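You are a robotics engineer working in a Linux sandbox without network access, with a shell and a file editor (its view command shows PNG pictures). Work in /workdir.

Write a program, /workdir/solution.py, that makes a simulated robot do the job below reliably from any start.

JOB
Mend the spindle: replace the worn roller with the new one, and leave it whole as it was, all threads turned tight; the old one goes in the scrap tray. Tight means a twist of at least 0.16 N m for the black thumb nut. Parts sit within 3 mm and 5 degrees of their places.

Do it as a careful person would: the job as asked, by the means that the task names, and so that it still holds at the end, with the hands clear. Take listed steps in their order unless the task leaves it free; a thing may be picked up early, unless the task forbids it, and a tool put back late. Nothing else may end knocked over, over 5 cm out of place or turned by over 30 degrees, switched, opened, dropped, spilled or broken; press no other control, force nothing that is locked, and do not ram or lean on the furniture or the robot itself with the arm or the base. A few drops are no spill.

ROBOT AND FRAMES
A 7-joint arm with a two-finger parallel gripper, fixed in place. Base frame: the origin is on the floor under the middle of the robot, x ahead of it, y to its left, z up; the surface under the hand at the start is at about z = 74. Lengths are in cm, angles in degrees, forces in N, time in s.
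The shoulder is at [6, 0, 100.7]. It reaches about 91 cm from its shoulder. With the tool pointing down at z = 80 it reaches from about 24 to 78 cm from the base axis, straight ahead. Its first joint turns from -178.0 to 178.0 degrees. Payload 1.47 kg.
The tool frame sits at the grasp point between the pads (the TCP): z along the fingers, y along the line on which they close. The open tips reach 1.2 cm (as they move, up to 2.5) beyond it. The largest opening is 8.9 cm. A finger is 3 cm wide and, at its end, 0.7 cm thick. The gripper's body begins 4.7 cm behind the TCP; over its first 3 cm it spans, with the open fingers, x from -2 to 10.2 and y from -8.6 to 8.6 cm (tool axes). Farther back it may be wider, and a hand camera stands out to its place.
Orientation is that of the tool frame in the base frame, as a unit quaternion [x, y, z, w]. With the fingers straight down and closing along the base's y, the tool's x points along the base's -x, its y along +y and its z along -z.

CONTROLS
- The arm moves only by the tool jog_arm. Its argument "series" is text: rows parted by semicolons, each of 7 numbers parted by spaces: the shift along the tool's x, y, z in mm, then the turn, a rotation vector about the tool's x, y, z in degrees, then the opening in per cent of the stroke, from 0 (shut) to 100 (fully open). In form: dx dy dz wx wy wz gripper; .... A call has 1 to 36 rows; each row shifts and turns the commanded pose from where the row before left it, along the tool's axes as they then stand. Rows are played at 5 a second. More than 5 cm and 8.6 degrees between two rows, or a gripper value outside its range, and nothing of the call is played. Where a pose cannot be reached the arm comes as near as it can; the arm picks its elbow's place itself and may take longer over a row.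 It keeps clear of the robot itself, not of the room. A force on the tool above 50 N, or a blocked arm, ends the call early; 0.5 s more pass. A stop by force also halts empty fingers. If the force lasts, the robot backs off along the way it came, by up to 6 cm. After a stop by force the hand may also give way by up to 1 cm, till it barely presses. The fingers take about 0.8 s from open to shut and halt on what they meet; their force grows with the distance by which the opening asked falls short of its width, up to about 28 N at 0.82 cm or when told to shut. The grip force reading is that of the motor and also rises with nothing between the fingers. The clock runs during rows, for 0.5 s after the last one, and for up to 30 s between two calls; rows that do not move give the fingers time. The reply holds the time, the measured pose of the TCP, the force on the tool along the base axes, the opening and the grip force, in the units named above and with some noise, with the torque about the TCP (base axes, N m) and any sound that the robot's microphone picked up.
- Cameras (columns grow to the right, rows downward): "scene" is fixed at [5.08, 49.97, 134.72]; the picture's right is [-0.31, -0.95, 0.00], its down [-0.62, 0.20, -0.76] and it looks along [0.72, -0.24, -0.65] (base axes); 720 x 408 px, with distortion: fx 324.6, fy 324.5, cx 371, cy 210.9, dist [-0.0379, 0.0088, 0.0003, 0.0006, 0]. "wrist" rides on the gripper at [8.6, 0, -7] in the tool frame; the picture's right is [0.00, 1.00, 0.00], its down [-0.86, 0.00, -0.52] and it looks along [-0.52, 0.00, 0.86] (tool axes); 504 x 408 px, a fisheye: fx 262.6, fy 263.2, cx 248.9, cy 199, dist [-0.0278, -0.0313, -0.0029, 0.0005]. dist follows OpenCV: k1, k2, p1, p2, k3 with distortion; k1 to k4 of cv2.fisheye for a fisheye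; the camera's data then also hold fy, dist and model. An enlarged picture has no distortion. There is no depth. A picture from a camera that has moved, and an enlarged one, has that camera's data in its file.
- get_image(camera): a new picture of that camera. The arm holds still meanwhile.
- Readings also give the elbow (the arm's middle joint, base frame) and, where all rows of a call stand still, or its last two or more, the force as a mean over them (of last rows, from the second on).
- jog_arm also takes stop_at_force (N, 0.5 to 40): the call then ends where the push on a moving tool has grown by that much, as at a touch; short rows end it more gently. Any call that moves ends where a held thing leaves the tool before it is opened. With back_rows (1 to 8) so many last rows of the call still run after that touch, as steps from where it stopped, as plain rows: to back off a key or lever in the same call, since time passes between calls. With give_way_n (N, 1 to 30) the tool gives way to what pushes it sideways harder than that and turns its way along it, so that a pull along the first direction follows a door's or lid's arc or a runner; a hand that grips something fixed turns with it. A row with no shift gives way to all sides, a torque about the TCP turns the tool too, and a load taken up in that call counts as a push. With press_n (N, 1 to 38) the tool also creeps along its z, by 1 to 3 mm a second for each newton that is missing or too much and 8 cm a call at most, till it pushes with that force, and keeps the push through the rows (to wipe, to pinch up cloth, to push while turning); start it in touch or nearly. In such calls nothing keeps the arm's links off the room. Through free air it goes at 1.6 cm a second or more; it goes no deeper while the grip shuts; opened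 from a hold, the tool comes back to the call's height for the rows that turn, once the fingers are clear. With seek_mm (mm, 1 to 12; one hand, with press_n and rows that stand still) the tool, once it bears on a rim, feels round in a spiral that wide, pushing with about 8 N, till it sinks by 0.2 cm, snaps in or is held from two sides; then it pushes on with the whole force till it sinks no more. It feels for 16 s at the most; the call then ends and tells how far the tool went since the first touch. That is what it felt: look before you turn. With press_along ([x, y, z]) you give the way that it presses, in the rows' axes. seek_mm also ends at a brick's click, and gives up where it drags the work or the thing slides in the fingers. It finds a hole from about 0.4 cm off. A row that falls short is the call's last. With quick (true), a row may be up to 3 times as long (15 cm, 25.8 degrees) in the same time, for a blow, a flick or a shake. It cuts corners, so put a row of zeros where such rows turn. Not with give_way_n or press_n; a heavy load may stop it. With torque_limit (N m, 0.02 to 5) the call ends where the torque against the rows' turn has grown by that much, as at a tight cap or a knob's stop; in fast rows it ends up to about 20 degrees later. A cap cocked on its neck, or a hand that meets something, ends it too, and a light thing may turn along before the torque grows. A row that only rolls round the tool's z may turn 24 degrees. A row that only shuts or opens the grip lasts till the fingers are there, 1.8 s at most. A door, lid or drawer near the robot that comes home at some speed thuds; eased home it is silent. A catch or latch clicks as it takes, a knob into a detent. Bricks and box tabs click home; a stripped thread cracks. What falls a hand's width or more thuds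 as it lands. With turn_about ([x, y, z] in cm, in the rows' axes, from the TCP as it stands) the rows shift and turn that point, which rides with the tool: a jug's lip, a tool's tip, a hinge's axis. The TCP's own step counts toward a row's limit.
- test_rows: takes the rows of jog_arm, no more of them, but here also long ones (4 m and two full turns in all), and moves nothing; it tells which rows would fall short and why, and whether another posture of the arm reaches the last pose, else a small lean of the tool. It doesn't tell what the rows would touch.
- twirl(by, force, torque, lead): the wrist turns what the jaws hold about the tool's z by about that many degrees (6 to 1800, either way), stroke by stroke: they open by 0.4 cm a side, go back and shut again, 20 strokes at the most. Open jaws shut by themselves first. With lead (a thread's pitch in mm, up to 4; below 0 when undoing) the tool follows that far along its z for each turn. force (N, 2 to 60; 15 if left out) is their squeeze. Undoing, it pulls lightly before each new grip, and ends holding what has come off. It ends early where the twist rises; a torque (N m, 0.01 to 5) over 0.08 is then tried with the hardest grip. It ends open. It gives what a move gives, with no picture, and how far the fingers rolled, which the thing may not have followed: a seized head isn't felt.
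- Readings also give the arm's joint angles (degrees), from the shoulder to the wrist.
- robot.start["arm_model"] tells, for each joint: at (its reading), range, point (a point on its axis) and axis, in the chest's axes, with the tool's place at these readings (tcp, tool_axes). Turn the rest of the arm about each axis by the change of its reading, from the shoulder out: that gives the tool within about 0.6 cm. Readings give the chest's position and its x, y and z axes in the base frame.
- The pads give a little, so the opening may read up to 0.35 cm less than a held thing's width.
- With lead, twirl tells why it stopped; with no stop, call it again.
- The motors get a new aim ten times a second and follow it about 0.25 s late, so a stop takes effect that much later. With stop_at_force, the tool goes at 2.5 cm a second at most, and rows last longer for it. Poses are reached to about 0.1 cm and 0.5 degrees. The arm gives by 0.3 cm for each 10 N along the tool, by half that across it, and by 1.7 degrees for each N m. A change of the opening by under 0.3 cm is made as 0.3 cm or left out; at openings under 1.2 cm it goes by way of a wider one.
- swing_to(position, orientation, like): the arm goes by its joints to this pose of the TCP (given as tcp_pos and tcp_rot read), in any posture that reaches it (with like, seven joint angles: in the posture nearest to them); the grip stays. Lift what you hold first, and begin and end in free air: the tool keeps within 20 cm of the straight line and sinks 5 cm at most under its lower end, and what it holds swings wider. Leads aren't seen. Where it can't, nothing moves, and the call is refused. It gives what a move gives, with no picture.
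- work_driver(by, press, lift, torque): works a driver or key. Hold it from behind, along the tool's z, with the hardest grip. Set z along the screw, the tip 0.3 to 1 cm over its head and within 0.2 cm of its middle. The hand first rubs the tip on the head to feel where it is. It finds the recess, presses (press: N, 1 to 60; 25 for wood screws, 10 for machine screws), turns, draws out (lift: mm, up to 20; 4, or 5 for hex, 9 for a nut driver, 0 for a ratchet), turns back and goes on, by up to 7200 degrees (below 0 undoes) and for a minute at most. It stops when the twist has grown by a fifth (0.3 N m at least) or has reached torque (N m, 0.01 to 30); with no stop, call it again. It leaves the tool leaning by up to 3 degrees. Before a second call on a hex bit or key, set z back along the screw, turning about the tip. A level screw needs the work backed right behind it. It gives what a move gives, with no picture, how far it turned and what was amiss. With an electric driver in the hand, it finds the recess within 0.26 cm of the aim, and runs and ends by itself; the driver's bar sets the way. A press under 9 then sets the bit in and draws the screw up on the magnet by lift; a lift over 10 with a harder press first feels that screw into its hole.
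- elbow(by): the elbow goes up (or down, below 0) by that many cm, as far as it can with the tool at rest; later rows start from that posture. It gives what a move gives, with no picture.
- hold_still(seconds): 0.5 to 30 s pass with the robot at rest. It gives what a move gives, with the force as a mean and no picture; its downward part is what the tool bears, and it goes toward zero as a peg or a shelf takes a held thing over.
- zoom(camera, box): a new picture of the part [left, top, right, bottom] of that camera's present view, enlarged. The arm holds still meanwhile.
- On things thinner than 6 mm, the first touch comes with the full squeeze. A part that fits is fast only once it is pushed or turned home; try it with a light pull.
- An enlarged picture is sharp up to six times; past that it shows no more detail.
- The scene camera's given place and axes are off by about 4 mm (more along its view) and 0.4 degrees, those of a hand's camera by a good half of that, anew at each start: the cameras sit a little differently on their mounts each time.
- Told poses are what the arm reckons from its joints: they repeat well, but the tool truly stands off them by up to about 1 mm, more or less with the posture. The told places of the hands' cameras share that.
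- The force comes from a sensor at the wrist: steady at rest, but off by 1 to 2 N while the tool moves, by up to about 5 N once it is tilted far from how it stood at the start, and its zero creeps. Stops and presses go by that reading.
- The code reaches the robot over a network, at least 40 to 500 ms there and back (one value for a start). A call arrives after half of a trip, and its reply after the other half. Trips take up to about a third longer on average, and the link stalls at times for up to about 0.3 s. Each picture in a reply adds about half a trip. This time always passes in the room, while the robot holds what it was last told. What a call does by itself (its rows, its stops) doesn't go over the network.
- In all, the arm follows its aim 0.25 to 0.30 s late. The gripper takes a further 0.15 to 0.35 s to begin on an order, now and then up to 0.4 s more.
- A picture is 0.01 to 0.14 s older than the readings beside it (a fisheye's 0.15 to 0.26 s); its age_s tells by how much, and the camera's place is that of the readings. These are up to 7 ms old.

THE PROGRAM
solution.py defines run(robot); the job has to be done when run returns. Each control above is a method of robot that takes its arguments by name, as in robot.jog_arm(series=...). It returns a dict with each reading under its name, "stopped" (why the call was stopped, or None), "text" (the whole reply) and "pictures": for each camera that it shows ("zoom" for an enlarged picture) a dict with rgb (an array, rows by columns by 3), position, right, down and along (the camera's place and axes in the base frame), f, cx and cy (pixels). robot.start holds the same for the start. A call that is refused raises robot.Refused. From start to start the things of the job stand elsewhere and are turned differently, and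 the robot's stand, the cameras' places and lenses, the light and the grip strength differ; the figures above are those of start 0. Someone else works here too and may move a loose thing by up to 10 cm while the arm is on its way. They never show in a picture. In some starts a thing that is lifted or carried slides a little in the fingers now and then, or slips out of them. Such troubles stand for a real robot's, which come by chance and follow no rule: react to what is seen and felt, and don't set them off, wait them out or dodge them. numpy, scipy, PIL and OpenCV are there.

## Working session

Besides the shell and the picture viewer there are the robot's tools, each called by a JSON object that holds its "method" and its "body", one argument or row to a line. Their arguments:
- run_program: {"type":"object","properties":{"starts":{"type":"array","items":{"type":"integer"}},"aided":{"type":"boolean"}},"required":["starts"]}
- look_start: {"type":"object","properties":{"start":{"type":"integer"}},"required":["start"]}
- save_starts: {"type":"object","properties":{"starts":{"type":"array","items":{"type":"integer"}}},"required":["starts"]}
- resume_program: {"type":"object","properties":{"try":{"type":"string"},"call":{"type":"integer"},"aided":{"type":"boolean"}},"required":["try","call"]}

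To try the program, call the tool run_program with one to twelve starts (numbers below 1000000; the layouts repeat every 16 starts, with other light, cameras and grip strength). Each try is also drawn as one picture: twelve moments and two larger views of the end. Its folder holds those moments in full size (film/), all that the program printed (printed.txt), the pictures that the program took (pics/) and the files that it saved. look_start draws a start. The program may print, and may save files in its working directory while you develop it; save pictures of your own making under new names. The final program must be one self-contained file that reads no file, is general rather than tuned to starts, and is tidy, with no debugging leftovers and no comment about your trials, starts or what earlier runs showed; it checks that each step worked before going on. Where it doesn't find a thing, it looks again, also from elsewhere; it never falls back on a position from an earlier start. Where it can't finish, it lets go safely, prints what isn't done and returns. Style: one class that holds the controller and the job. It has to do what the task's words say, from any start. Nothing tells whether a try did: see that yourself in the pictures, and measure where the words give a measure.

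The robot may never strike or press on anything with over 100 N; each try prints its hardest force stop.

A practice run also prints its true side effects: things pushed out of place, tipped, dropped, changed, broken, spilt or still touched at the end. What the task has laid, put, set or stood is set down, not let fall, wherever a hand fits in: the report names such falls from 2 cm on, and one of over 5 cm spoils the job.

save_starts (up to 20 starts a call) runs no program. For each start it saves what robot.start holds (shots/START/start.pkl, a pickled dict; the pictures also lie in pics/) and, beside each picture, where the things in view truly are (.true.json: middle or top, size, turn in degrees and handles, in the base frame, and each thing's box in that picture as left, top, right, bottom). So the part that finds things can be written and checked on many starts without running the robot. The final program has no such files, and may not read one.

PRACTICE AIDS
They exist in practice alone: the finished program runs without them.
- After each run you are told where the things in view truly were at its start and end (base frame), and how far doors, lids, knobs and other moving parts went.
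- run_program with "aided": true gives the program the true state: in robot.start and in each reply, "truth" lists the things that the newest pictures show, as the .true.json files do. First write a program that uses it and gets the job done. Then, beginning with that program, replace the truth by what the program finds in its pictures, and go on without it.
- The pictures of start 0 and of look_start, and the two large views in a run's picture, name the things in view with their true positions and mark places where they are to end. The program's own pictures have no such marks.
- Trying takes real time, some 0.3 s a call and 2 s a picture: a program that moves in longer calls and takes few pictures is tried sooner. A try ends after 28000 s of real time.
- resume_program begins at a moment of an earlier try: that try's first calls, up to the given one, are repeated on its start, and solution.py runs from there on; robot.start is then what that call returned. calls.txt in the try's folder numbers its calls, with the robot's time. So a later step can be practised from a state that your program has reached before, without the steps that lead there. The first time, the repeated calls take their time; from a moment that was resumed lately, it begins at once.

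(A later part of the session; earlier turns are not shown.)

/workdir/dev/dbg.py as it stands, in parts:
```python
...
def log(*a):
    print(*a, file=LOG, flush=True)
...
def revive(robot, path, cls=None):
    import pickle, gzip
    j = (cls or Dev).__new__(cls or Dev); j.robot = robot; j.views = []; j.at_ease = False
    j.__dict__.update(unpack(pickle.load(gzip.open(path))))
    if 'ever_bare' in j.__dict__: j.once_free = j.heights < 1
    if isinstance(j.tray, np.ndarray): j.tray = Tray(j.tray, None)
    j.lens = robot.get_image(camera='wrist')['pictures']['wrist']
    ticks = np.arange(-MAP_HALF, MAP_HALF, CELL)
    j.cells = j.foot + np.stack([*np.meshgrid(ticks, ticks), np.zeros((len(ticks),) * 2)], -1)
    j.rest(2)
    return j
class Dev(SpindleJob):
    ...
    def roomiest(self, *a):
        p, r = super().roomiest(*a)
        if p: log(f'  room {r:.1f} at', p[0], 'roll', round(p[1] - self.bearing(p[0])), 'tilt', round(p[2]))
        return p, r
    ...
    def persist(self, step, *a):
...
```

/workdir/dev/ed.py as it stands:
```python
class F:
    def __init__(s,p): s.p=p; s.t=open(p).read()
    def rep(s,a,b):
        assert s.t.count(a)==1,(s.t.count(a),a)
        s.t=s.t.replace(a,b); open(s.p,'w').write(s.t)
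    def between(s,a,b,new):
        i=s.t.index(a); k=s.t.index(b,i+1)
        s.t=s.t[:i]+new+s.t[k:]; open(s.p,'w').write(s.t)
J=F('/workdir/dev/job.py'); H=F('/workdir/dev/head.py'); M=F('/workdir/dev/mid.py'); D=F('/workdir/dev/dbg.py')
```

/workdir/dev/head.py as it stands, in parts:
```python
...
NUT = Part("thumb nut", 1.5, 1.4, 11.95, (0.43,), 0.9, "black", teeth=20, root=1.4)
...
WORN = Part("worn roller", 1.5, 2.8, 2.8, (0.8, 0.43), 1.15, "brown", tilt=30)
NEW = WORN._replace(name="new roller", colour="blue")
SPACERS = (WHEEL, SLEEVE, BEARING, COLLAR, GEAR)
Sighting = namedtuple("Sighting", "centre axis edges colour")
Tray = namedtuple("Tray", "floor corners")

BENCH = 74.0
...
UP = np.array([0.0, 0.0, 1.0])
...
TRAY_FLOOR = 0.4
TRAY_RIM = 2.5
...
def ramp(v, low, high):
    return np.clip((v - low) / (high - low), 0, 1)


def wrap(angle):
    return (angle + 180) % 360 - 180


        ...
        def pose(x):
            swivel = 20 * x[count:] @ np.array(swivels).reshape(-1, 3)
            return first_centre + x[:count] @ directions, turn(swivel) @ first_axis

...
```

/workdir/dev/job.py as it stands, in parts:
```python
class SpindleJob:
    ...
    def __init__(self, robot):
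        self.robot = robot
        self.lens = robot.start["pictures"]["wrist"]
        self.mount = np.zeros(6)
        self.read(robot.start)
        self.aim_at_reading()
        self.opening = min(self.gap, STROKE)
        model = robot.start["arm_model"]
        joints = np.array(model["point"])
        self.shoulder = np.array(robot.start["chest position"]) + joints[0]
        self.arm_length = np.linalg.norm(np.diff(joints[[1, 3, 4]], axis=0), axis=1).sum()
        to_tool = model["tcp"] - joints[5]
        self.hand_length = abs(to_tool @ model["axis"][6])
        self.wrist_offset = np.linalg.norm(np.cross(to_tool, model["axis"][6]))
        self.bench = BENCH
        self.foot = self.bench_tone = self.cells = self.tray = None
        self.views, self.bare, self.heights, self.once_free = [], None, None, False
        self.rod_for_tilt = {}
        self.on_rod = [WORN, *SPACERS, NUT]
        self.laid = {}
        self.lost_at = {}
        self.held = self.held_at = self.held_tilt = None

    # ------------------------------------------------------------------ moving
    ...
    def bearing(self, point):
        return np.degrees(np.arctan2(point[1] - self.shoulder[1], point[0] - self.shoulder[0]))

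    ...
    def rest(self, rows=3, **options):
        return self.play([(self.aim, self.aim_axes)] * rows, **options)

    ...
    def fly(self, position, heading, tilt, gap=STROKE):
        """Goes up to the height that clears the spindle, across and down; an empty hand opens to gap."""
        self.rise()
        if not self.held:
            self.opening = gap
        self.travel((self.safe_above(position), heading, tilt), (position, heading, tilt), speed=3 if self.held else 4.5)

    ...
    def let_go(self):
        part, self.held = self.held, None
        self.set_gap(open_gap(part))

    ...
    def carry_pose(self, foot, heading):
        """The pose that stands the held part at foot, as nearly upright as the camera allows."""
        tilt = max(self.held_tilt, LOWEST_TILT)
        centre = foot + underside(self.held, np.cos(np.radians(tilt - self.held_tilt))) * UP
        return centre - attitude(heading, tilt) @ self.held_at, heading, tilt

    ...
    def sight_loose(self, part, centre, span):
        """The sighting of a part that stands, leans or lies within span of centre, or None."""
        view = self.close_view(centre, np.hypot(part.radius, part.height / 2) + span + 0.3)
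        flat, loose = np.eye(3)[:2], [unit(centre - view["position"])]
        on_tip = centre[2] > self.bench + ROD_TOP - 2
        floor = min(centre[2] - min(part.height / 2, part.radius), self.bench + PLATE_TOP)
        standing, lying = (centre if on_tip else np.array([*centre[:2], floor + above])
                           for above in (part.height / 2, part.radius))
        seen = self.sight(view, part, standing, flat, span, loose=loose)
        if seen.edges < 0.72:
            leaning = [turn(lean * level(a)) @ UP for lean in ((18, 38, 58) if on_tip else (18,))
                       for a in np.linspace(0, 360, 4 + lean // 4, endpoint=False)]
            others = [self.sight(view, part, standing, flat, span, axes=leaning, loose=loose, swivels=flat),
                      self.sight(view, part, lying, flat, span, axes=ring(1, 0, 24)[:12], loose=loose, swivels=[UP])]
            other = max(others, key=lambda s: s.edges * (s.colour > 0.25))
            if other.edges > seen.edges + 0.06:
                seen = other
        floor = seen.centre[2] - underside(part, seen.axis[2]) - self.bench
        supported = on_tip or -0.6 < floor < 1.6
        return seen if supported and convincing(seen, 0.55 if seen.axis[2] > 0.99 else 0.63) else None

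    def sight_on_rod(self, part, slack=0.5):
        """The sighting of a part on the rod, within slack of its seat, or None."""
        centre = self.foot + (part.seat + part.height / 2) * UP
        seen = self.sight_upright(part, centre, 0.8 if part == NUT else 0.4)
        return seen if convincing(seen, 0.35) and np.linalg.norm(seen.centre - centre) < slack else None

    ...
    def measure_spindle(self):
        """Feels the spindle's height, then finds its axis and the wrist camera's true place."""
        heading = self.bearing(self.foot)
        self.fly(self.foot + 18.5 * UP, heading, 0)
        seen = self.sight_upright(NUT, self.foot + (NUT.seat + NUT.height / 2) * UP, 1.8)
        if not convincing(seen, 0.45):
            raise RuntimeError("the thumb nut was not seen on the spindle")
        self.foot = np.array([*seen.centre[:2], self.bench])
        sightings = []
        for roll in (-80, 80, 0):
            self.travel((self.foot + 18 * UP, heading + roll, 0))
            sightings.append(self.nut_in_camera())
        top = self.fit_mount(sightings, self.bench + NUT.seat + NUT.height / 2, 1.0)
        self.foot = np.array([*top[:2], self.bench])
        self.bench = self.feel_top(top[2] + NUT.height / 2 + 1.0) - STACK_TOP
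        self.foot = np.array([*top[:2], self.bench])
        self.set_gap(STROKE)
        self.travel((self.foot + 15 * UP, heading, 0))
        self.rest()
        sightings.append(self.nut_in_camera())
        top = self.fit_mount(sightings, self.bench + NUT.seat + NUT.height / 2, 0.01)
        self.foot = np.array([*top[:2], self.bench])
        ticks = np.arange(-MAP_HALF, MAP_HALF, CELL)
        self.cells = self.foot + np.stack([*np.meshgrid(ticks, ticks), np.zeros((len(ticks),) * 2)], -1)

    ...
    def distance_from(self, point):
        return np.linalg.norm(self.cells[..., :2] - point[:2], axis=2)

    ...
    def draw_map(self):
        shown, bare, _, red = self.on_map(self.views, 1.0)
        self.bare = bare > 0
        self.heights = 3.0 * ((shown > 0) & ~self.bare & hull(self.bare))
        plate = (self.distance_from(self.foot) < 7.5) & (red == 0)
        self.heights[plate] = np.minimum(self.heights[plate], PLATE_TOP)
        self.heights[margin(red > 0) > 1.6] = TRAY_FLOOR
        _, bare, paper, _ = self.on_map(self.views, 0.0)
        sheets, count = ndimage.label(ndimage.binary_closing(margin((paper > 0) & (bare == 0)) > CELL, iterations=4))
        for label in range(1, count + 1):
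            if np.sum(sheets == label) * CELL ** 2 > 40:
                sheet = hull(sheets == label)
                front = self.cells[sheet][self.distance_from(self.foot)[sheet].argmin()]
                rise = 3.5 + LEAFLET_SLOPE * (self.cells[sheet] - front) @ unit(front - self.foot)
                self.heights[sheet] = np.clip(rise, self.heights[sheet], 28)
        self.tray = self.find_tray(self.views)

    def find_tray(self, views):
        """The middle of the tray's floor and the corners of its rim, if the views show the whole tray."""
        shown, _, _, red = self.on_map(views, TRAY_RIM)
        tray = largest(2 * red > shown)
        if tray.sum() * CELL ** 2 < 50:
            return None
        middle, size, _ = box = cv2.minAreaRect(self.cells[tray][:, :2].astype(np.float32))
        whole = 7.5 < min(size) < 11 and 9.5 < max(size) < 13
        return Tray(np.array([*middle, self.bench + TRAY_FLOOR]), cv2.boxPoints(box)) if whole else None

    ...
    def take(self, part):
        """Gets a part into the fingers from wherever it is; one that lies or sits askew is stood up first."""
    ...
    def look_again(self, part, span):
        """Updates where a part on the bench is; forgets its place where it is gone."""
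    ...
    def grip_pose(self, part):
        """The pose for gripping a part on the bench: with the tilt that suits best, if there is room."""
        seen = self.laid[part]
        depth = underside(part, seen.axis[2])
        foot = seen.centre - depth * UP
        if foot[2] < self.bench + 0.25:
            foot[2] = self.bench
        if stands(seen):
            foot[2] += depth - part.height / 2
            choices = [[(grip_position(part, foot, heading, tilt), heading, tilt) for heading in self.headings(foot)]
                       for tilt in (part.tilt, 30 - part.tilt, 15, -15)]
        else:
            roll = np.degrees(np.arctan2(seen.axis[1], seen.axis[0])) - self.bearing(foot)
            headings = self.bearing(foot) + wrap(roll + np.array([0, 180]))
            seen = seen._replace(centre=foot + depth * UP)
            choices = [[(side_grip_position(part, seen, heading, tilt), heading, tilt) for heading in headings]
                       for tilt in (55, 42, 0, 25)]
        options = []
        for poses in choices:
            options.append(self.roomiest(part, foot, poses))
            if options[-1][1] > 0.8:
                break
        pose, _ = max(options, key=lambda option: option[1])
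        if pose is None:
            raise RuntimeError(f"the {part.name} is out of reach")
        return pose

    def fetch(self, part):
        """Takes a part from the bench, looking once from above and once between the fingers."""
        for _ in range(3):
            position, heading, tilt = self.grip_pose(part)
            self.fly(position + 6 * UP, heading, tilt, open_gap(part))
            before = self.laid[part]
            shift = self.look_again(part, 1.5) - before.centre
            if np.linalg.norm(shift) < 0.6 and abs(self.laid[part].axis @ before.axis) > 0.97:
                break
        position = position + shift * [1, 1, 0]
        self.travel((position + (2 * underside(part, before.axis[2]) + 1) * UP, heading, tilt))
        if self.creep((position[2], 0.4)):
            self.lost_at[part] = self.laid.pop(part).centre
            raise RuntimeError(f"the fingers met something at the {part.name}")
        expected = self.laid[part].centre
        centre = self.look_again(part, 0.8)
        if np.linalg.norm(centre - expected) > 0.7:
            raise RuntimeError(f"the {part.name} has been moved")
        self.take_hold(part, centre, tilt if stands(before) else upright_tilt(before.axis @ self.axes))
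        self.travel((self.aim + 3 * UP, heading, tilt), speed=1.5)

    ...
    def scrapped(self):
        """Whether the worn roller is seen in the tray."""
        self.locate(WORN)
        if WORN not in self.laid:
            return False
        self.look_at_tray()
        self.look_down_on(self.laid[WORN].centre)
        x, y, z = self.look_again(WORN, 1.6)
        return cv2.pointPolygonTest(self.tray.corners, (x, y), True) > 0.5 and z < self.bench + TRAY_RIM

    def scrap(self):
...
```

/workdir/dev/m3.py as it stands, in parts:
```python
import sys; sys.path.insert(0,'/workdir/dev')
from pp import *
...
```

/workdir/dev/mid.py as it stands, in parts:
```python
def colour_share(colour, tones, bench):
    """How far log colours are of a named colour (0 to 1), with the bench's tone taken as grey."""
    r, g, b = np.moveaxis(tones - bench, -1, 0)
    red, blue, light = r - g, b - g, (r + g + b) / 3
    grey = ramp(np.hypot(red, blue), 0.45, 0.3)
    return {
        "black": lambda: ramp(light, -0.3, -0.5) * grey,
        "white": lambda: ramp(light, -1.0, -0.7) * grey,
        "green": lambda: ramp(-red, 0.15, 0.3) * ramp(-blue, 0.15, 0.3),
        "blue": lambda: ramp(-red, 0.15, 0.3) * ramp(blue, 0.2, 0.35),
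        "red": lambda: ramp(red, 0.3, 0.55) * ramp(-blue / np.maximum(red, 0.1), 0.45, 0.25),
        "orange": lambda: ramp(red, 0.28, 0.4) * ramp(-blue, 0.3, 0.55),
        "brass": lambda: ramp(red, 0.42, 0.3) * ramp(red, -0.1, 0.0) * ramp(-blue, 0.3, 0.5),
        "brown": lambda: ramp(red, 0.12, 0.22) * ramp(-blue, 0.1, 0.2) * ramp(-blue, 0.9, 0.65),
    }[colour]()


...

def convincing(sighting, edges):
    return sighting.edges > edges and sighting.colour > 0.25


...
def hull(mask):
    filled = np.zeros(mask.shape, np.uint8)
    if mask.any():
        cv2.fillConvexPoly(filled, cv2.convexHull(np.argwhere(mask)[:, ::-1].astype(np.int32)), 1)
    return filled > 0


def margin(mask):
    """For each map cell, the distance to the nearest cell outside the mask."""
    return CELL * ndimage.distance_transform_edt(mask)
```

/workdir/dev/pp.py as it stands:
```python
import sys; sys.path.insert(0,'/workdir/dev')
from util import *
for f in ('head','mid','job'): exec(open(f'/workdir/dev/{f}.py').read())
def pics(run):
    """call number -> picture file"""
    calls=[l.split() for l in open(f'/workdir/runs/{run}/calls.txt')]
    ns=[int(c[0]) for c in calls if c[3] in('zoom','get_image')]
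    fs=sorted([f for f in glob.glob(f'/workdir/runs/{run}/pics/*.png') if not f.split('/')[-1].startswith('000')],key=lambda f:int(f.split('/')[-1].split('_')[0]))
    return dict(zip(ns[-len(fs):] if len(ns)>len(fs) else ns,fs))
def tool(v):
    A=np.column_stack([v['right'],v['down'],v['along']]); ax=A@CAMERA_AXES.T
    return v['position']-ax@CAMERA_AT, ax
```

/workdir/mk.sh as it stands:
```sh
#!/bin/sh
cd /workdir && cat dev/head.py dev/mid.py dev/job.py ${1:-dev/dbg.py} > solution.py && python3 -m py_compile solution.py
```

```bash
cd /workdir && grep -n "sleeve\|STEP\|LOSE\|TROUB" runs/026_start28/log.txt | cut -c1-200 | head -70; ls runs/026_start28/pics | grep png | tr '\n' ' '
```

```text
2:LOSE worn roller [66.47 10.48 84.83]
6:LOSE worn roller [48.64 10.25 89.49]
7:[29] t483 STEP scrap
10:[42] t501 STEP put_on new roller
21:LOSE guide wheel [62.57 11.4  90.6 ]
22:[74] t568 STEP put_on guide wheel
44:  [124] t664 sight brass sleeve c[57.62  6.53 74.85] d[ 0.02 -0.04 -0.06] ax[0. 0. 1.] e0.83 col1.00
45:  [127] t669 sight brass sleeve c[57.61  6.56 74.86] d[-0.    0.03 -0.09] ax[0. 0. 1.] e0.88 col1.00
46:LOSE brass sleeve [51.41  8.27 85.06]
47:[135] t685 STEP put_on brass sleeve
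48:  [144] t699 sight brass sleeve c[51.44  8.22 75.23] d[-0.2   0.15  0.27] ax[0. 0. 1.] e0.94 col0.12
49:  [146] t702 sight brass sleeve c[62.98 14.1  76.43] d[-0.66  0.03  1.47] ax[0. 0. 1.] e0.41 col0.00
50:  [146] t702 sight brass sleeve c[62.94 14.03 76.41] d[-0.7  -0.05  1.45] ax[0.06 0.08 0.99] e0.46 col0.00
51:  [146] t702 sight brass sleeve c[62.96 13.9  76.33] d[-0.68 -0.17  1.47] ax[-0.72  0.7   0.  ] e0.65 col0.00
52:  [148] t709 sight brass sleeve c[ 85.18 -16.82  74.9 ] d[ 0.54 -0.89 -0.06] ax[0. 0. 1.] e0.20 col0.73
53:  [148] t709 sight brass sleeve c[ 85.33 -16.06  74.82] d[ 0.69 -0.13 -0.14] ax[-0.21 -0.24  0.95] e0.26 col0.74
54:  [148] t709 sight brass sleeve c[ 86.25 -15.05  74.89] d[1.61 0.88 0.03] ax[-0.41  0.91  0.  ] e0.47 col0.51
55:  [150] t714 sight brass sleeve c[87.97 -5.48 74.04] d[ 1.33 -1.06 -0.92] ax[0. 0. 1.] e0.28 col0.00
56:  [150] t714 sight brass sleeve c[88.29 -5.6  73.63] d[ 1.65 -1.17 -1.33] ax[-0.24  0.11  0.96] e0.36 col0.00
57:  [150] t714 sight brass sleeve c[88.36 -5.7  74.81] d[ 1.72 -1.28 -0.05] ax[0.69 0.72 0.  ] e0.50 col0.03
58:  [152] t718 sight brass sleeve c[ 87.28 -14.8   75.14] d[ 1.15 -0.87  0.18] ax[0. 0. 1.] e0.25 col0.55
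59:  [152] t718 sight brass sleeve c[ 86.71 -14.93  74.64] d[ 0.57 -1.   -0.32] ax[0.09 0.2  0.98] e0.29 col0.56
60:  [152] t718 sight brass sleeve c[ 86.7  -14.93  76.11] d[ 0.56 -1.    1.25] ax[-0.19  0.98  0.  ] e0.45 col0.38
61:  [164] t744 sight brass sleeve c[51.45  8.23 75.18] d[-0.19  0.16  0.22] ax[0. 0. 1.] e0.94 col0.15
62:  [166] t749 sight brass sleeve c[ 87.33 -14.82  75.06] d[ 1.69 -1.39  0.1 ] ax[0. 0. 1.] e0.24 col0.46
63:  [166] t749 sight brass sleeve c[ 86.77 -14.97  74.58] d[ 1.13 -1.54 -0.38] ax[0.07 0.2  0.98] e0.27 col0.48
64:  [166] t749 sight brass sleeve c[ 87.19 -14.96  74.9 ] d[ 1.55 -1.53  0.04] ax[-0.11  0.99  0.  ] e0.44 col0.40
65:  [168] t753 sight brass sleeve c[ 85.49 -15.17  74.9 ] d[ 0.85  0.26 -0.06] ax[0. 0. 1.] e0.21 col0.90
66:  [168] t753 sight brass sleeve c[ 85.76 -15.55  73.5 ] d[ 1.12 -0.12 -1.46] ax[-0.08  0.23  0.97] e0.28 col0.91
67:  [168] t753 sight brass sleeve c[ 86.83 -14.96  74.84] d[ 2.19  0.47 -0.02] ax[-0.34  0.94  0.  ] e0.44 col0.55
68:[168] t753 TROUBLE the brass sleeve was not found [ 74.45 -13.49  93.04]
69:[168] t753 STEP put_on brass sleeve
70:  [176] t768 sight brass sleeve c[51.42  8.22 75.24] d[-0.22  0.15  0.28] ax[0. 0. 1.] e0.94 col0.14
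71:  [178] t773 sight brass sleeve c[87.75 -5.44 74.93] d[ 1.12 -1.01 -0.03] ax[0. 0. 1.] e0.27 col0.00
72:  [178] t773 sight brass sleeve c[87.96 -5.52 75.02] d[ 1.32 -1.1   0.06] ax[-0.25  0.12  0.96] e0.33 col0.00
73:  [178] t773 sight brass sleeve c[88.34 -5.71 74.86] d[ 1.7  -1.28 -0.  ] ax[0.69 0.72 0.  ] e0.50 col0.04
74:  [180] t778 sight brass sleeve c[ 85.82 -15.13  73.5 ] d[ 1.18 -0.2  -1.46] ax[0. 0. 1.] e0.21 col0.74
75:  [180] t778 sight brass sleeve c[ 85.75 -15.55  73.49] d[ 1.11 -0.62 -1.47] ax[-0.05  0.27  0.96] e0.27 col0.74
76:  [180] t778 sight brass sleeve c[ 87.02 -14.92  74.58] d[ 2.38  0.01 -0.28] ax[-0.27  0.96  0.  ] e0.45 col0.46
77:  [182] t783 sight brass sleeve c[ 87.68 -16.5   74.18] d[ 0.04  1.43 -0.78] ax[0. 0. 1.] e0.42 col0.17
78:  [182] t783 sight brass sleeve c[ 87.22 -16.52  74.95] d[-0.42  1.4  -0.01] ax[-0.29 -0.02  0.96] e0.43 col0.17
79:  [182] t783 sight brass sleeve c[ 86.01 -17.29  74.72] d[-1.63  0.64 -0.14] ax[0.74 0.68 0.  ] e0.47 col0.70
80:  [184] t787 sight brass sleeve c[ 87.33 -16.42  73.52] d[ 0.69 -1.49 -1.44] ax[0. 0. 1.] e0.29 col0.05
81:  [184] t787 sight brass sleeve c[ 87.46 -16.39  74.97] d[ 0.82 -1.46  0.01] ax[-0.21  0.15  0.97] e0.43 col0.07
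82:  [184] t787 sight brass sleeve c[ 86.32 -15.22  74.03] d[-0.32 -0.3  -0.83] ax[-0.47  0.88  0.  ] e0.46 col0.43
83:  [196] t812 sight brass sleeve c[51.44  8.22 75.2 ] d[-0.2   0.15  0.24] ax[0. 0. 1.] e0.93 col0.12
84:  [198] t817 sight brass sleeve c[ 87.35 -14.82  75.53] d[ 1.71 -1.39  0.57] ax[0. 0. 1.] e0.25 col0.44
85:  [198] t817 sight brass sleeve c[ 86.46 -14.78  75.37] d[ 0.82 -1.35  0.41] ax[0.22 0.13 0.97] e0.27 col0.64
86:  [198] t817 sight brass sleeve c[ 87.28 -14.97  74.79] d[ 1.64 -1.54 -0.07] ax[-0.08  1.    0.  ] e0.44 col0.38
87:  [200] t822 sight brass sleeve c[ 85.57 -15.12  74.81] d[ 0.93  0.3  -0.15] ax[0. 0. 1.] e0.20 col0.90
88:  [200] t822 sight brass sleeve c[ 85.64 -16.92  73.49] d[ 1.   -1.49 -1.47] ax[-0.22  0.22  0.95] e0.28 col0.75
89:  [200] t822 sight brass sleeve c[ 86.83 -14.95  75.02] d[2.19 0.48 0.16] ax[-0.33  0.95  0.  ] e0.44 col0.57
90:[200] t822 TROUBLE the brass sleeve was not found [ 74.56 -13.4   92.97]
91:[200] t822 STEP put_on brass sleeve
92:  [208] t837 sight brass sleeve c[51.44  8.21 75.18] d[-0.2   0.14  0.22] ax[0. 0. 1.] e0.94 col0.14
93:  [210] t840 sight brass sleeve c[62.98 14.13 76.42] d[-0.66  0.05  1.46] ax[0. 0. 1.] e0.43 col0.00
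94:  [210] t840 sight brass sleeve c[63.19 14.16 74.68] d[-0.45  0.09 -0.28] ax[0.19 0.03 0.98] e0.45 col0.00
95:  [210] t840 sight brass sleeve c[62.97 13.9  76.33] d[-0.67 -0.17  1.47] ax[-0.71  0.7   0.  ] e0.65 col0.00
96:  [212] t846 sight brass sleeve c[ 87.26 -14.79  74.8 ] d[ 2.12 -0.36 -0.16] ax[0. 0. 1.] e0.27 col0.49
97:  [212] t846 sight brass sleeve c[ 86.81 -15.98  74.82] d[ 1.68 -1.55 -0.14] ax[-0.31  0.06  0.95] e0.30 col0.20
98:  [212] t846 sight brass sleeve c[ 87.05 -14.95  74.63] d[ 1.91 -0.53 -0.23] ax[-0.23  0.97  0.  ] e0.45 col0.45
99:  [214] t851 sight brass sleeve c[88.71 -5.03 74.93] d[ 1.57 -1.1  -0.03] ax[0. 0. 1.] e0.25 col0.10
100:  [214] t851 sight brass sleeve c[88.4  -5.6  74.92] d[ 1.27 -1.67 -0.04] ax[0.07 0.31 0.95] e0.34 col0.15
101:  [214] t851 sight brass sleeve c[88.11 -5.53 74.9 ] d[ 0.97 -1.6   0.04] ax[0.67 0.74 0.  ] e0.53 col0.00
102:  [226] t876 sight brass sleeve c[51.42  8.21 75.25] d[-0.22  0.13  0.29] ax[0. 0. 1.] e0.94 col0.11
103:  [228] t880 sight brass sleeve c[ 87.23 -14.78  75.35] d[ 1.59 -1.35  0.39] ax[0. 0. 1.] e0.25 col0.49
104:  [228] t880 sight brass sleeve c[ 85.92 -14.99  74.83] d[ 0.28 -1.56 -0.13] ax[-0.27 -0.01  0.96] e0.26 col0.74
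105:  [228] t880 sight brass sleeve c[ 87.18 -14.96  74.76] d[ 1.55 -1.53 -0.1 ] ax[-0.1  1.   0. ] e0.45 col0.43
106:  [230] t885 sight brass sleeve c[ 85.62 -15.16  74.37] d[ 0.98  0.27 -0.59] ax[0. 0. 1.] e0.21 col0.91
107:  [230] t885 sight brass sleeve c[ 85.52 -15.58  74.57] d[ 0.88 -0.16 -0.39] ax[-0.04  0.31  0.95] e0.26 col0.91
160_zoom.png 161_wrist.png 166_zoom.png 177_zoom.png 180_zoom.png 193_wrist.png 195_wrist.png 197_wrist.png 199_zoom.png 202_wrist.png 204_zoom.png 206_zoom.png 209_zoom.png 214_zoom.png 223_zoom.png 226_zoom.png 229_zoom.png 241_zoom.png 242_zoom.png 244_wrist.png 246_wrist.png 249_wrist.png 251_zoom.png 253_zoom.png 256_zoom.png 262_wrist.png 269_zoom.png 272_zoom.png 275_zoom.png 280_zoom.png 288_zoom.png 291_zoom.png 294_zoom.png 306_wrist.png 308_wrist.png 310_wrist.png 312_zoom.png 314_zoom.png 316_zoom.png 318_zoom.png 320_zoom.png 323_wrist.png 325_wrist.png 327_wrist.png 329_wrist.png 331_wrist.png 333_zoom.png 335_zoom.png 337_zoom.png 339_wrist.png 341_wrist.png 344_wrist.png 346_zoom.png 348_zoom.png 350_zoom.png 352_zoom.png 354_zoom.png 356_wrist.png 358_wrist.png 360_wrist.png 362_wrist.png 365_wrist.png 367_zoom.png 369_zoom.png 371_zoom.png 373_wrist.png 375_wrist.png 377_wrist.png 379_zoom.png 381_zoom.png 383_zoom.png 386_zoom.png 388_wrist.png 390_wrist.png 392_wrist.png 394_wrist.png 396_wrist.png 398_zoom.png 400_zoom.png 402_zoom.png 
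```

View /workdir/runs/026_start28/pics/312_zoom.png

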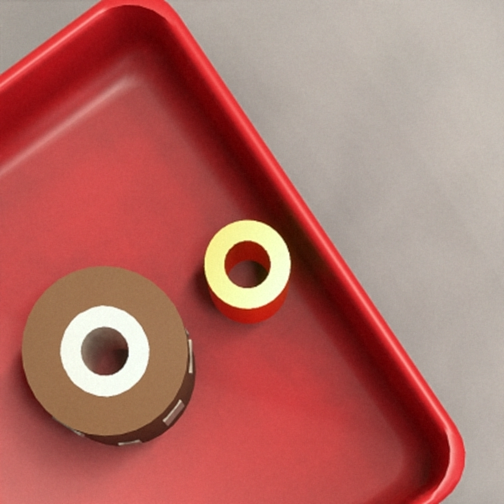

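```bash
cd /workdir && cat > /tmp/c.py <<'EOF'
import re,glob,collections,numpy as np
d=collections.defaultdict(list)
for f in sorted(glob.glob('runs/01[67]_*/log.txt')):
    for l in open(f):
        m=re.search(r'sight (.*?) c\[.* e([\d.]+) col([\d.]+)',l)
        if m and float(m[2])>0.55: d[m[1]].append((float(m[3]),float(m[2]),f.split('/')[1],l.split()[0]))
for k,v in d.items():
    v.sort(); print(k,len(v),v[:6])
EOF
python3 /tmp/c.py
```

```text
thumb nut 199 [(0.0, 0.76, '017_start29', '[150]'), (0.01, 0.77, '017_start29', '[129]'), (0.01, 0.77, '017_start29', '[82]'), (0.02, 0.76, '017_start29', '[114]'), (0.04, 0.59, '017_start29', '[60]'), (0.06, 0.77, '017_start29', '[99]')]
new roller 79 [(0.87, 0.69, '017_start28', '[175]'), (0.88, 0.65, '017_start16', '[175]'), (0.88, 0.67, '017_start20', '[173]'), (0.88, 0.68, '016_start1', '[175]'), (0.88, 0.68, '016_start2', '[173]'), (0.88, 0.68, '016_start3', '[197]')]
drive gear 75 [(0.7, 0.56, '016_start1', '[259]'), (0.93, 0.74, '017_start26', '[259]'), (0.98, 0.62, '016_start3', '[289]'), (0.98, 0.64, '016_start1', '[253]'), (0.98, 0.69, '017_start30', '[52]'), (0.98, 0.71, '017_start30', '[257]')]
collar 93 [(0.05, 0.87, '016_start3', '[257]'), (0.28, 0.87, '016_start1', '[235]'), (0.67, 0.77, '016_start5', '[247]'), (0.71, 0.75, '016_start5', '[71]'), (0.74, 0.83, '016_start2', '[239]'), (0.74, 0.87, '016_start1', '[232]')]
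ball bearing 91 [(0.79, 0.7, '016_start2', '[86]'), (0.79, 0.7, '017_start27', '[86]'), (0.79, 0.71, '016_start5', '[88]'), (0.79, 0.72, '016_start6', '[88]'), (0.79, 0.72, '017_start23', '[88]'), (0.79, 0.73, '016_start3', '[88]')]
brass sleeve 90 [(0.74, 0.72, '017_start20', '[209]'), (0.75, 0.68, '017_start25', '[211]'), (0.75, 0.68, '017_start26', '[211]'), (0.75, 0.69, '016_start5', '[211]'), (0.75, 0.71, '016_start3', '[233]'), (0.75, 0.71, '016_start6', '[211]')]
guide wheel 91 [(0.88, 0.68, '016_start2', '[191]'), (0.92, 0.67, '016_start6', '[122]'), (0.92, 0.68, '016_start1', '[193]'), (0.92, 0.7, '016_start3', '[215]'), (0.92, 0.7, '016_start6', '[193]'), (0.92, 0.71, '016_start5', '[193]')]
worn roller 60 [(0.69, 0.68, '017_start31', '[139]'), (0.74, 0.7, '017_start26', '[139]'), (0.8, 0.88, '017_start31', '[152]'), (0.86, 0.72, '017_start30', '[137]'), (0.87, 0.66, '017_start23', '[139]'), (0.87, 0.7, '017_start16', '[139]')]
```

```bash
cd /workdir && grep -n "^ *\[25[0-9]\]\|^ *\[26[0-5]\]" runs/016_start3/log.txt | cut -c1-170; grep -n "^ *\[23[0-9]\]" runs/016_start1/log.txt | cut -c1-170; sed -n '255,259p' runs/016_start3/calls.txt | cut -c1-200; ls runs/016_start3/pics | grep png | tr '\n' ' '
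```

```text
86:  [251] t667 sight ball bearing c[ 65.03 -34.96  82.91] d[ 0.05  0.02 -0.02] ax[0. 0. 1.] e0.74 col0.83
87:[251] t667 STEP put_on collar
89:  [254] t674 sight collar c[ 62.53 -24.93  74.56] d[-0.02 -0.    0.01] ax[0. 0. 1.] e0.86 col1.00
90:  [257] t678 sight collar c[ 62.55 -24.94  74.6 ] d[ 0.02 -0.02  0.04] ax[0. 0. 1.] e0.87 col0.05
91:[257] t678 TROUBLE the collar is no longer where it was [ 62.49 -24.9   76.7 ]
92:[257] t678 STEP put_on collar
79:  [232] t658 sight collar c[59.24 30.15 74.58] d[-0.    0.    0.02] ax[0. 0. 1.] e0.87 col0.74
80:  [235] t663 sight collar c[59.28 30.19 74.58] d[0.04 0.04 0.  ] ax[0. 0. 1.] e0.87 col0.28
255 678.4 s jog_arm
256 678.5 s zoom
257 681.8 s jog_arm
258 685.5 s jog_arm
259 685.6 s get_image
000_scene.png 000_wrist.png 004_wrist.png 006_zoom.png 009_zoom.png 012_zoom.png 015_zoom.png 026_zoom.png 030_wrist.png 032_wrist.png 034_wrist.png 037_zoom.png 041_zoom.png 056_wrist.png 063_zoom.png 068_zoom.png 076_wrist.png 082_zoom.png 087_zoom.png 095_wrist.png 101_zoom.png 106_zoom.png 113_wrist.png 120_zoom.png 125_zoom.png 132_wrist.png 139_zoom.png 143_zoom.png 151_wrist.png 157_zoom.png 162_zoom.png 170_wrist.png 176_zoom.png 179_wrist.png 181_zoom.png 184_zoom.png 187_zoom.png 196_wrist.png 198_wrist.png 200_wrist.png 203_zoom.png 205_zoom.png 207_zoom.png 210_zoom.png 216_zoom.png 224_zoom.png 227_zoom.png 230_zoom.png 237_zoom.png 243_zoom.png 246_zoom.png 250_zoom.png 256_zoom.png 262_zoom.png 265_zoom.png 269_zoom.png 275_zoom.png 281_zoom.png 284_zoom.png 288_zoom.png 291_wrist.png 293_wrist.png 295_wrist.png 297_zoom.png 299_zoom.png 302_zoom.png 309_zoom.png 315_zoom.png 318_zoom.png 321_zoom.png 327_zoom.png 334_zoom.png 337_zoom.png 340_zoom.png 346_zoom.png 353_zoom.png 359_zoom.png 371_zoom.png 375_zoom.png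 409_wrist.png 411_zoom.png 
```

```bash
cd /workdir && python3 - <<'EOF'
from PIL import Image
import numpy as np
fs=['runs/016_start3/pics/284_zoom.png','runs/016_start3/pics/288_zoom.png','runs/016_start3/pics/302_zoom.png','runs/016_start3/pics/309_zoom.png']
ims=[Image.open(f).convert('RGB').resize((320,320)) for f in fs]
o=Image.new('RGB',(320*4,320))
for i,m in enumerate(ims): o.paste(m,(320*i,0))
o.save('/tmp/o.png')
a=np.array(Image.open(fs[1]).convert('RGB'))
print(a[200:300:10,150:360:15].reshape(-1,3)[::7])
EOF
```

```text
[[35 24 19]
 [85 47 29]
 [34 23 18]
 [84 47 32]
 [32 20 14]
 [83 47 31]
 [77 41 23]
 [81 47 31]
 [77 40 23]
 [80 47 31]
 [76 40 22]
 [27  7  3]
 [77 42 23]
 [31  8  2]
 [79 42 23]
 [37 10  2]
 [86 47 26]
 [39 10  1]
 [89 47 26]
 [44 12  1]]
```

View /tmp/o.png

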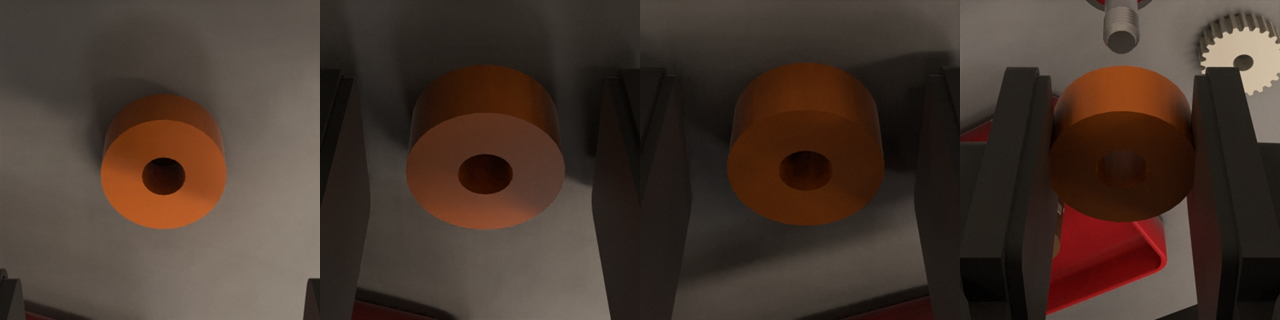

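```bash
cd /workdir && cat > /tmp/e.py <<'EOF'
import sys; sys.path.insert(0,'/workdir/dev')
from ed import *
M.rep('''def convincing(sighting, edges):
    return sighting.edges > edges and sighting.colour > 0.25
''','''def convincing(part, sighting, edges):
    """A sheen can hide a part's colour, so a very good outline will do where no other part has it."""
    unmistakable = sighting.edges > 0.8 and part not in (WORN, NEW)
    return unmistakable or (sighting.edges > edges and sighting.colour > 0.25)
''')
M.rep("ramp(red, 0.28, 0.4) * ramp(-blue, 0.3, 0.55)","ramp(red, 0.28, 0.4) * ramp(-blue, 0.2, 0.45)")
M.rep("ramp(red, -0.1, 0.0) * ramp(-blue, 0.3, 0.5)","ramp(red, -0.1, 0.0) * ramp(-blue, 0.22, 0.45)")
J.rep("convincing(seen, 0.55 if","convincing(part, seen, 0.55 if")
J.rep("convincing(seen, 0.35)","convincing(part, seen, 0.35)")
J.rep("convincing(seen, 0.45)","convincing(NUT, seen, 0.45)")
X=F('/workdir/dev/x7.py')
EOF
python3 /tmp/e.py; grep -n convincing dev/job.py; cat > dev/x8.py <<'EOF'
def lose(j):
    j.lost_at[j.held] = j.tcp; log('LOSE', j.held.name, j.tcp); j.let_go(); j.rest(5)
def run(robot):
    j = revive(robot, '/workdir/runs/026_start28/state_135.gz')
    try:
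        for p in SPACERS[1:]: j.persist(j.put_on, p)
        j.take(NUT)
        j.fly(*j.carry_pose(j.foot + 13.3 * UP, j.bearing(j.foot))); lose(j)
        j.persist(j.screw_on)
        j.persist(j.scrap)
    except RuntimeError as e:
        print('FAILED', e)
    j.persist(j.withdraw)
EOF
ls runs/026_start28/*.gz; sed -n '296,308p' runs/026_start28/calls.txt | cut -c1-100; head -3 runs/026_start28/calls.txt; (cat dev/dbg.py dev/x8.py; echo TRIES=3) > /tmp/tail.py; ./mk.sh /tmp/tail.py; cat dev/m3.py | head -30
```

```text
281:        return seen if supported and convincing(part, seen, 0.55 if seen.axis[2] > 0.99 else 0.63) else None
287:        return seen if convincing(part, seen, 0.35) and np.linalg.norm(seen.centre - centre) < slack else None
326:        if not convincing(NUT, seen, 0.45):
runs/026_start28/state_135.gz
runs/026_start28/state_168.gz
runs/026_start28/state_200.gz
runs/026_start28/state_230.gz
runs/026_start28/state_29.gz
runs/026_start28/state_42.gz
runs/026_start28/state_74.gz
296 743.8 s jog_arm
297 744.0 s zoom
298 748.9 s jog_arm
299 749.0 s zoom
300 753.2 s jog_arm
301 753.3 s zoom
302 759.4 s jog_arm
303 759.5 s get_image
304 762.0 s jog_arm
305 762.1 s get_image
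306 764.5 s jog_arm
307 764.7 s get_image
308 768.5 s jog_arm
1 4.0 s swing_to
2 5.3 s jog_arm
3 5.5 s get_image
import sys; sys.path.insert(0,'/workdir/dev')
from pp import *
src=open('dev/dbg.py').read(); exec(src[src.index('PARTS ='):src.index('def revive')])
import gzip
class R: pass
CASES=[('023_start28',29,134,WORN,(49.3,10.7)),('023_start28',159,134,SLEEVE,(51.6,8.1)),('023_start28',98,134,WHEEL,(62.6,11.4)),('019_start28',212,156,BEARING,(70.1,0.6)),('019_start28',16,156,NEW,(55.6,1.2)),('019_start28',135,156,SLEEVE,(56.9,21.5)),('019_start28',95,156,WHEEL,(73.9,1.1)),
 ('017_start29',46,0,NUT,(59.2,.4)),('017_start20',248,0,GEAR,(62.3,10.8)),('017_start23',253,0,GEAR,(45.2,45.2)),('016_start3',168,0,NEW,(52.1,-52.4)),('016_start3',257,0,COLLAR,(62.6,-24.8)),('016_start8',280,0,GEAR,(67.4,-13.4))]
for run,n,off,part,true in CASES:
    j=SpindleJob.__new__(SpindleJob); j.__dict__.update(unpack(pickle.load(gzip.open(f'runs/{run}/state_{n}.gz')))); r=j.robot=R()
    ticks=np.arange(-MAP_HALF,MAP_HALF,CELL); j.cells=j.foot+np.stack([*np.meshgrid(ticks,ticks),np.zeros((len(ticks),)*2)],-1)
    j.once_free=j.heights<1 if run!='023_start28' else pickle.load(gzip.open('runs/017_start28/state_135.gz'))['heights']<1
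    p=pics(run); fs=[p[k] for k in sorted(p) if k>=n+off and 'wrist' in p[k]][:3]; j.views=[]; j.gap=STROKE
    for f in fs:
        v=load(f); r.get_image=lambda camera:{'pictures':{'wrist':v}}; j.tcp,j.axes=tool(v); j.views.append(j.wide_view())
    j.draw_map()
    a=[round(float(np.linalg.norm(c[:2]-true)),1) for c in itertools.islice(j.candidates(part),4)]; j.lost_at={}
    print(a,run,part.name,[round(float(np.linalg.norm(c[:2]-true)),1) for c in itertools.islice(j.candidates(part),8)])
```

```bash
cd /workdir && sed -n '265,272p' runs/026_start28/calls.txt | cut -c1-100; python3 dev/m3.py
```

```text
265 680.9 s jog_arm
266 682.6 s jog_arm
267 683.7 s jog_arm
268 685.4 s jog_arm
269 687.5 s jog_arm
270 690.2 s jog_arm
271 690.4 s get_image
272 692.8 s jog_arm
[0.2, 11.0, 8.6, 12.6] 023_start28 worn roller [0.2, 41.7, 55.9, 42.8, 11.0, 57.4, 40.3, 8.6]
[0.0, 40.4, 37.5, 52.8] 023_start28 brass sleeve [40.4, 37.5, 53.3, 52.8, 58.9, 51.3, 44.5, 39.7]
[0.2, 2.4, 2.0, 29.0] 023_start28 guide wheel [0.3, 1.8, 29.0, 26.8, 26.0, 2.0, 9.5]
[1.5, 19.5, 22.4, 28.1] 019_start28 ball bearing [22.4, 19.5, 28.1, 35.5, 37.4, 0.5, 26.6, 25.4]
[0.4, 1.7, 31.5, 47.6] 019_start28 new roller [0.4, 47.6, 31.5, 48.9, 44.2, 41.3, 25.2, 45.0]
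[0.2, 10.0, 45.7, 39.5] 019_start28 brass sleeve [0.2, 53.5, 45.7, 39.5, 61.1, 50.0, 55.6, 47.5]
[0.3, 3.8, 1.7, 2.0] 019_start28 guide wheel [0.3, 1.7, 13.9, 2.0, 11.8, 11.3, 23.0]
[0.2, 7.2, 10.0, 13.9] 017_start29 thumb nut [0.2, 10.0, 7.2, 13.9, 23.1, 38.8, 14.3, 21.2]
[0.3, 11.4, 15.7, 10.2] 017_start20 drive gear [0.3, 11.4, 15.7, 10.2, 18.4, 10.2, 48.5, 1.7]
[0.5, 13.3, 10.2, 7.5] 017_start23 drive gear [0.5, 13.3, 10.2, 7.5, 50.7, 9.8, 14.4, 30.0]
[2.6, 0.6, 2.2, 13.6] 016_start3 new roller [2.6, 0.6, 17.9, 2.2, 25.2, 32.5, 13.6, 21.7]
[0.2, 20.3] 016_start3 collar [0.2, 20.3]
[0.4, 1.7, 9.4, 6.4] 016_start8 drive gear [0.4, 9.4, 13.6, 6.9, 6.6, 11.9, 13.4, 1.7]
```

{"method": "resume_program", "body": {
  "try": "026_start28",
  "call": 268
}}

```text
start 28: the program ran to its end; ended at 758 s after 43 calls; force stops 0; side effects: feed roller worn was dropped, not set down; picture: runs/027_start28/film.png
truly, at the start (base frame, cm): new roller middle [71.0, 1.8, 75.4], turned -33.0 degrees; green guide wheel middle [67.2, 10.6, 80.1], turned -45.0 degrees; brass sleeve middle [67.2, 10.6, 81.5], turned -45.0 degrees; ball bearing middle [67.2, 10.6, 82.9], turned -45.0 degrees; orange collar middle [67.2, 10.6, 84.1], turned -45.0 degrees; white drive gear middle [67.2, 10.6, 85.3], turned -45.0 degrees; black thumb nut middle [67.2, 10.6, 86.7], turned -45.0 degrees; worn roller middle [67.2, 10.6, 78.2], turned -45.0 degrees; scrap tray top [49.1, 10.3, 74.4], turned -45.0 degrees
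truly, at the end (base frame, cm): new roller middle [67.1, 10.6, 78.2], turned -69.0 degrees; green guide wheel middle [67.2, 10.6, 80.1], turned 1.0 degrees; brass sleeve middle [51.5, 8.3, 75.3], turned -44.0 degrees; ball bearing middle [65.7, -1.0, 74.5], turned -56.0 degrees; orange collar middle [58.8, 16.1, 74.6], turned -53.0 degrees; white drive gear middle [63.6, 20.1, 74.6], turned 54.0 degrees; black thumb nut middle [61.1, 2.6, 74.7], turned -38.0 degrees; worn roller middle [49.3, 10.5, 75.8], turned -47.0 degrees; scrap tray top [49.2, 10.3, 74.4], turned -45.0 degrees; scrap tray middle [49.2, 10.3, 75.2], turned -45.0 degrees; feed spindle leaflet middle [84.8, 22.9, 87.3], turned -49.0 degrees
Trying again: the fingers met something at the brass sleeve.
Trying again: the fingers met something at the brass sleeve.
FAILED the fingers met something at the brass sleeve
```

```bash
cd /workdir && cat runs/027_start28/log.txt | grep -v "e0\.[0-4]" | cut -c1-200
```

```text
[3] t687 STEP put_on brass sleeve
  [12] t701 sight brass sleeve c[51.43  8.22 75.17] d[-0.21  0.15  0.21] ax[0. 0. 1.] e0.94 col0.52
  room 0.1 at [51.43  8.22 77.02] roll 0 tilt 0
  room 0.1 at [50.77  8.1  77.42] roll 0 tilt 30
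  room 0.1 at [51.45  8.23 77.32] roll 0 tilt 15
  room 0.0 at [51.42  8.22 77.32] roll 0 tilt -15
  [14] t705 sight brass sleeve c[51.36  8.23 75.28] d[-0.07  0.01  0.01] ax[0. 0. 1.] e0.90 col1.00
[16] t709 TROUBLE the fingers met something at the brass sleeve [51.35  8.26 79.67]
[16] t709 STEP put_on brass sleeve
  [25] t723 sight brass sleeve c[51.5   8.25 75.15] d[0.36 0.18 0.19] ax[0. 0. 1.] e0.93 col0.50
  room 0.0 at [51.5   8.25 77.  ] roll 0 tilt 0
  room 0.0 at [50.84  8.13 77.41] roll 0 tilt 30
  room 0.1 at [51.51  8.25 77.3 ] roll 0 tilt 15
  room 0.1 at [51.48  8.24 77.3 ] roll 0 tilt -15
  [27] t727 sight brass sleeve c[51.46  8.24 75.29] d[-0.04 -0.01  0.04] ax[0. 0. 1.] e0.90 col1.00
[29] t731 TROUBLE the fingers met something at the brass sleeve [51.49  8.19 79.97]
[29] t731 STEP put_on brass sleeve
  [38] t745 sight brass sleeve c[51.48  8.25 75.18] d[-0.16  0.18  0.22] ax[0. 0. 1.] e0.94 col0.48
  room 0.0 at [51.48  8.25 77.03] roll 0 tilt 0
  room 0.0 at [50.82  8.13 77.44] roll 0 tilt 30
  room 0.1 at [51.5   8.26 77.33] roll 0 tilt 15
  room 0.0 at [51.47  8.25 77.33] roll 0 tilt -15
  [40] t749 sight brass sleeve c[51.45  8.25 75.3 ] d[-0.03 -0.    0.02] ax[0. 0. 1.] e0.90 col1.00
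[42] t753 TROUBLE the fingers met something at the brass sleeve [51.44  8.31 79.99]
[42] t753 STEP withdraw
```

```bash
cd /workdir && cat > /tmp/e.py <<'EOF'
import sys; sys.path.insert(0,'/workdir/dev')
from ed import *
H.rep('''Tray = namedtuple("Tray", "floor corners")
''','''# floor: the middle of the tray's floor; inside: for each map cell, how far it lies within the rim.
Tray = namedtuple("Tray", "floor inside")
''')
J.rep('''        self.heights[margin(red > 0) > 1.6] = TRAY_FLOOR
''','')
J.rep('''        self.tray = self.find_tray(self.views)
''','''        self.tray = self.find_tray(self.views)
        if self.tray:
            self.heights[self.tray.inside > 1.0] = TRAY_FLOOR
''')
J.rep('''"""The middle of the tray's floor and the corners of its rim, if the views show the whole tray."""''','''"""The red tray, if the views show the whole of it."""''')
J.rep("middle, size, _ = box = cv2","middle, size, _ = cv2")
J.rep("cv2.boxPoints(box)) if whole","margin(hull(tray))) if whole")
J.rep('''        x, y, z = self.look_again(WORN, 1.6)
        return cv2.pointPolygonTest(self.tray.corners, (x, y), True) > 0.5 and z < self.bench + TRAY_RIM
''','''        centre = self.look_again(WORN, 1.6)
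        return self.tray.inside.flat[self.distance_from(centre).argmin()] > 0.9 and centre[2] < self.bench + TRAY_RIM
''')
J.rep('''        self.lost_at = {}
''','''        self.lost_at = {}
        self.blocked_headings = []
''')
J.rep('''        for poses in choices:
            options.append(self.roomiest(part, foot, poses))
''','''        for poses in choices:
            untried = [pose for pose in poses if all(abs(wrap(pose[1] - h)) > 25 for h in self.blocked_headings)]
            options.append(self.roomiest(part, foot, untried or poses))
''')
J.rep('''            self.lost_at[part] = self.laid.pop(part).centre
            raise RuntimeError(f"the fingers met something at the {part.name}")
''','''            self.lost_at[part] = self.laid.pop(part).centre
            self.blocked_headings.append(heading)
            raise RuntimeError(f"the fingers met something at the {part.name}")
        self.blocked_headings = []
''')
D.rep("j.views = []; j.at_ease = False","j.views = []; j.at_ease = False; j.blocked_headings = []")
EOF
python3 /tmp/e.py;  (cat dev/dbg.py dev/x8.py; echo TRIES=4) > /tmp/tail.py; ./mk.sh /tmp/tail.py; sed -n '/def draw_map/,/def obstacles/p' dev/job.py
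```

```text
    def draw_map(self):
        shown, bare, _, red = self.on_map(self.views, 1.0)
        self.bare = bare > 0
        self.heights = 3.0 * ((shown > 0) & ~self.bare & hull(self.bare))
        plate = (self.distance_from(self.foot) < 7.5) & (red == 0)
        self.heights[plate] = np.minimum(self.heights[plate], PLATE_TOP)
        _, bare, paper, _ = self.on_map(self.views, 0.0)
        sheets, count = ndimage.label(ndimage.binary_closing(margin((paper > 0) & (bare == 0)) > CELL, iterations=4))
        for label in range(1, count + 1):
            if np.sum(sheets == label) * CELL ** 2 > 40:
                sheet = hull(sheets == label)
                front = self.cells[sheet][self.distance_from(self.foot)[sheet].argmin()]
                rise = 3.5 + LEAFLET_SLOPE * (self.cells[sheet] - front) @ unit(front - self.foot)
                self.heights[sheet] = np.clip(rise, self.heights[sheet], 28)
        self.tray = self.find_tray(self.views)
        if self.tray:
            self.heights[self.tray.inside > 1.0] = TRAY_FLOOR

    def find_tray(self, views):
        """The red tray, if the views show the whole of it."""
        shown, _, _, red = self.on_map(views, TRAY_RIM)
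        tray = largest(2 * red > shown)
        if tray.sum() * CELL ** 2 < 50:
            return None
        middle, size, _ = cv2.minAreaRect(self.cells[tray][:, :2].astype(np.float32))
        whole = 7.5 < min(size) < 11 and 9.5 < max(size) < 13
        return Tray(np.array([*middle, self.bench + TRAY_FLOOR]), margin(hull(tray))) if whole else None

    def obstacles(self, part, foot):
```

{"method": "resume_program", "body": {
  "try": "026_start28",
  "call": 268
}}

```text
start 28: the program ran to its end; ended at 787 s after 56 calls; force stops 0; side effects: feed roller worn was dropped, not set down; picture: runs/028_start28/film.png
truly, at the start (base frame, cm): new roller middle [71.0, 1.8, 75.4], turned -33.0 degrees; green guide wheel middle [67.2, 10.6, 80.1], turned -45.0 degrees; brass sleeve middle [67.2, 10.6, 81.5], turned -45.0 degrees; ball bearing middle [67.2, 10.6, 82.9], turned -45.0 degrees; orange collar middle [67.2, 10.6, 84.1], turned -45.0 degrees; white drive gear middle [67.2, 10.6, 85.3], turned -45.0 degrees; black thumb nut middle [67.2, 10.6, 86.7], turned -45.0 degrees; worn roller middle [67.2, 10.6, 78.2], turned -45.0 degrees; scrap tray top [49.1, 10.3, 74.4], turned -45.0 degrees
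truly, at the end (base frame, cm): new roller middle [67.1, 10.6, 78.2], turned -69.0 degrees; green guide wheel middle [67.2, 10.6, 80.1], turned 1.0 degrees; brass sleeve middle [51.4, 8.3, 75.3], turned -43.0 degrees; ball bearing middle [65.7, -1.0, 74.5], turned -56.0 degrees; orange collar middle [58.8, 16.1, 74.6], turned -53.0 degrees; white drive gear middle [63.6, 20.1, 74.6], turned 54.0 degrees; black thumb nut middle [61.1, 2.6, 74.7], turned -38.0 degrees; worn roller middle [49.2, 10.5, 75.8], turned -47.0 degrees; scrap tray top [49.2, 10.2, 74.4], turned -45.0 degrees; scrap tray middle [49.2, 10.2, 75.2], turned -45.0 degrees; feed spindle leaflet middle [84.8, 22.9, 87.3], turned -49.0 degrees
Trying again: the fingers met something at the brass sleeve.
Trying again: the fingers met something at the brass sleeve.
Trying again: the fingers met something at the brass sleeve.
FAILED the fingers met something at the brass sleeve
```

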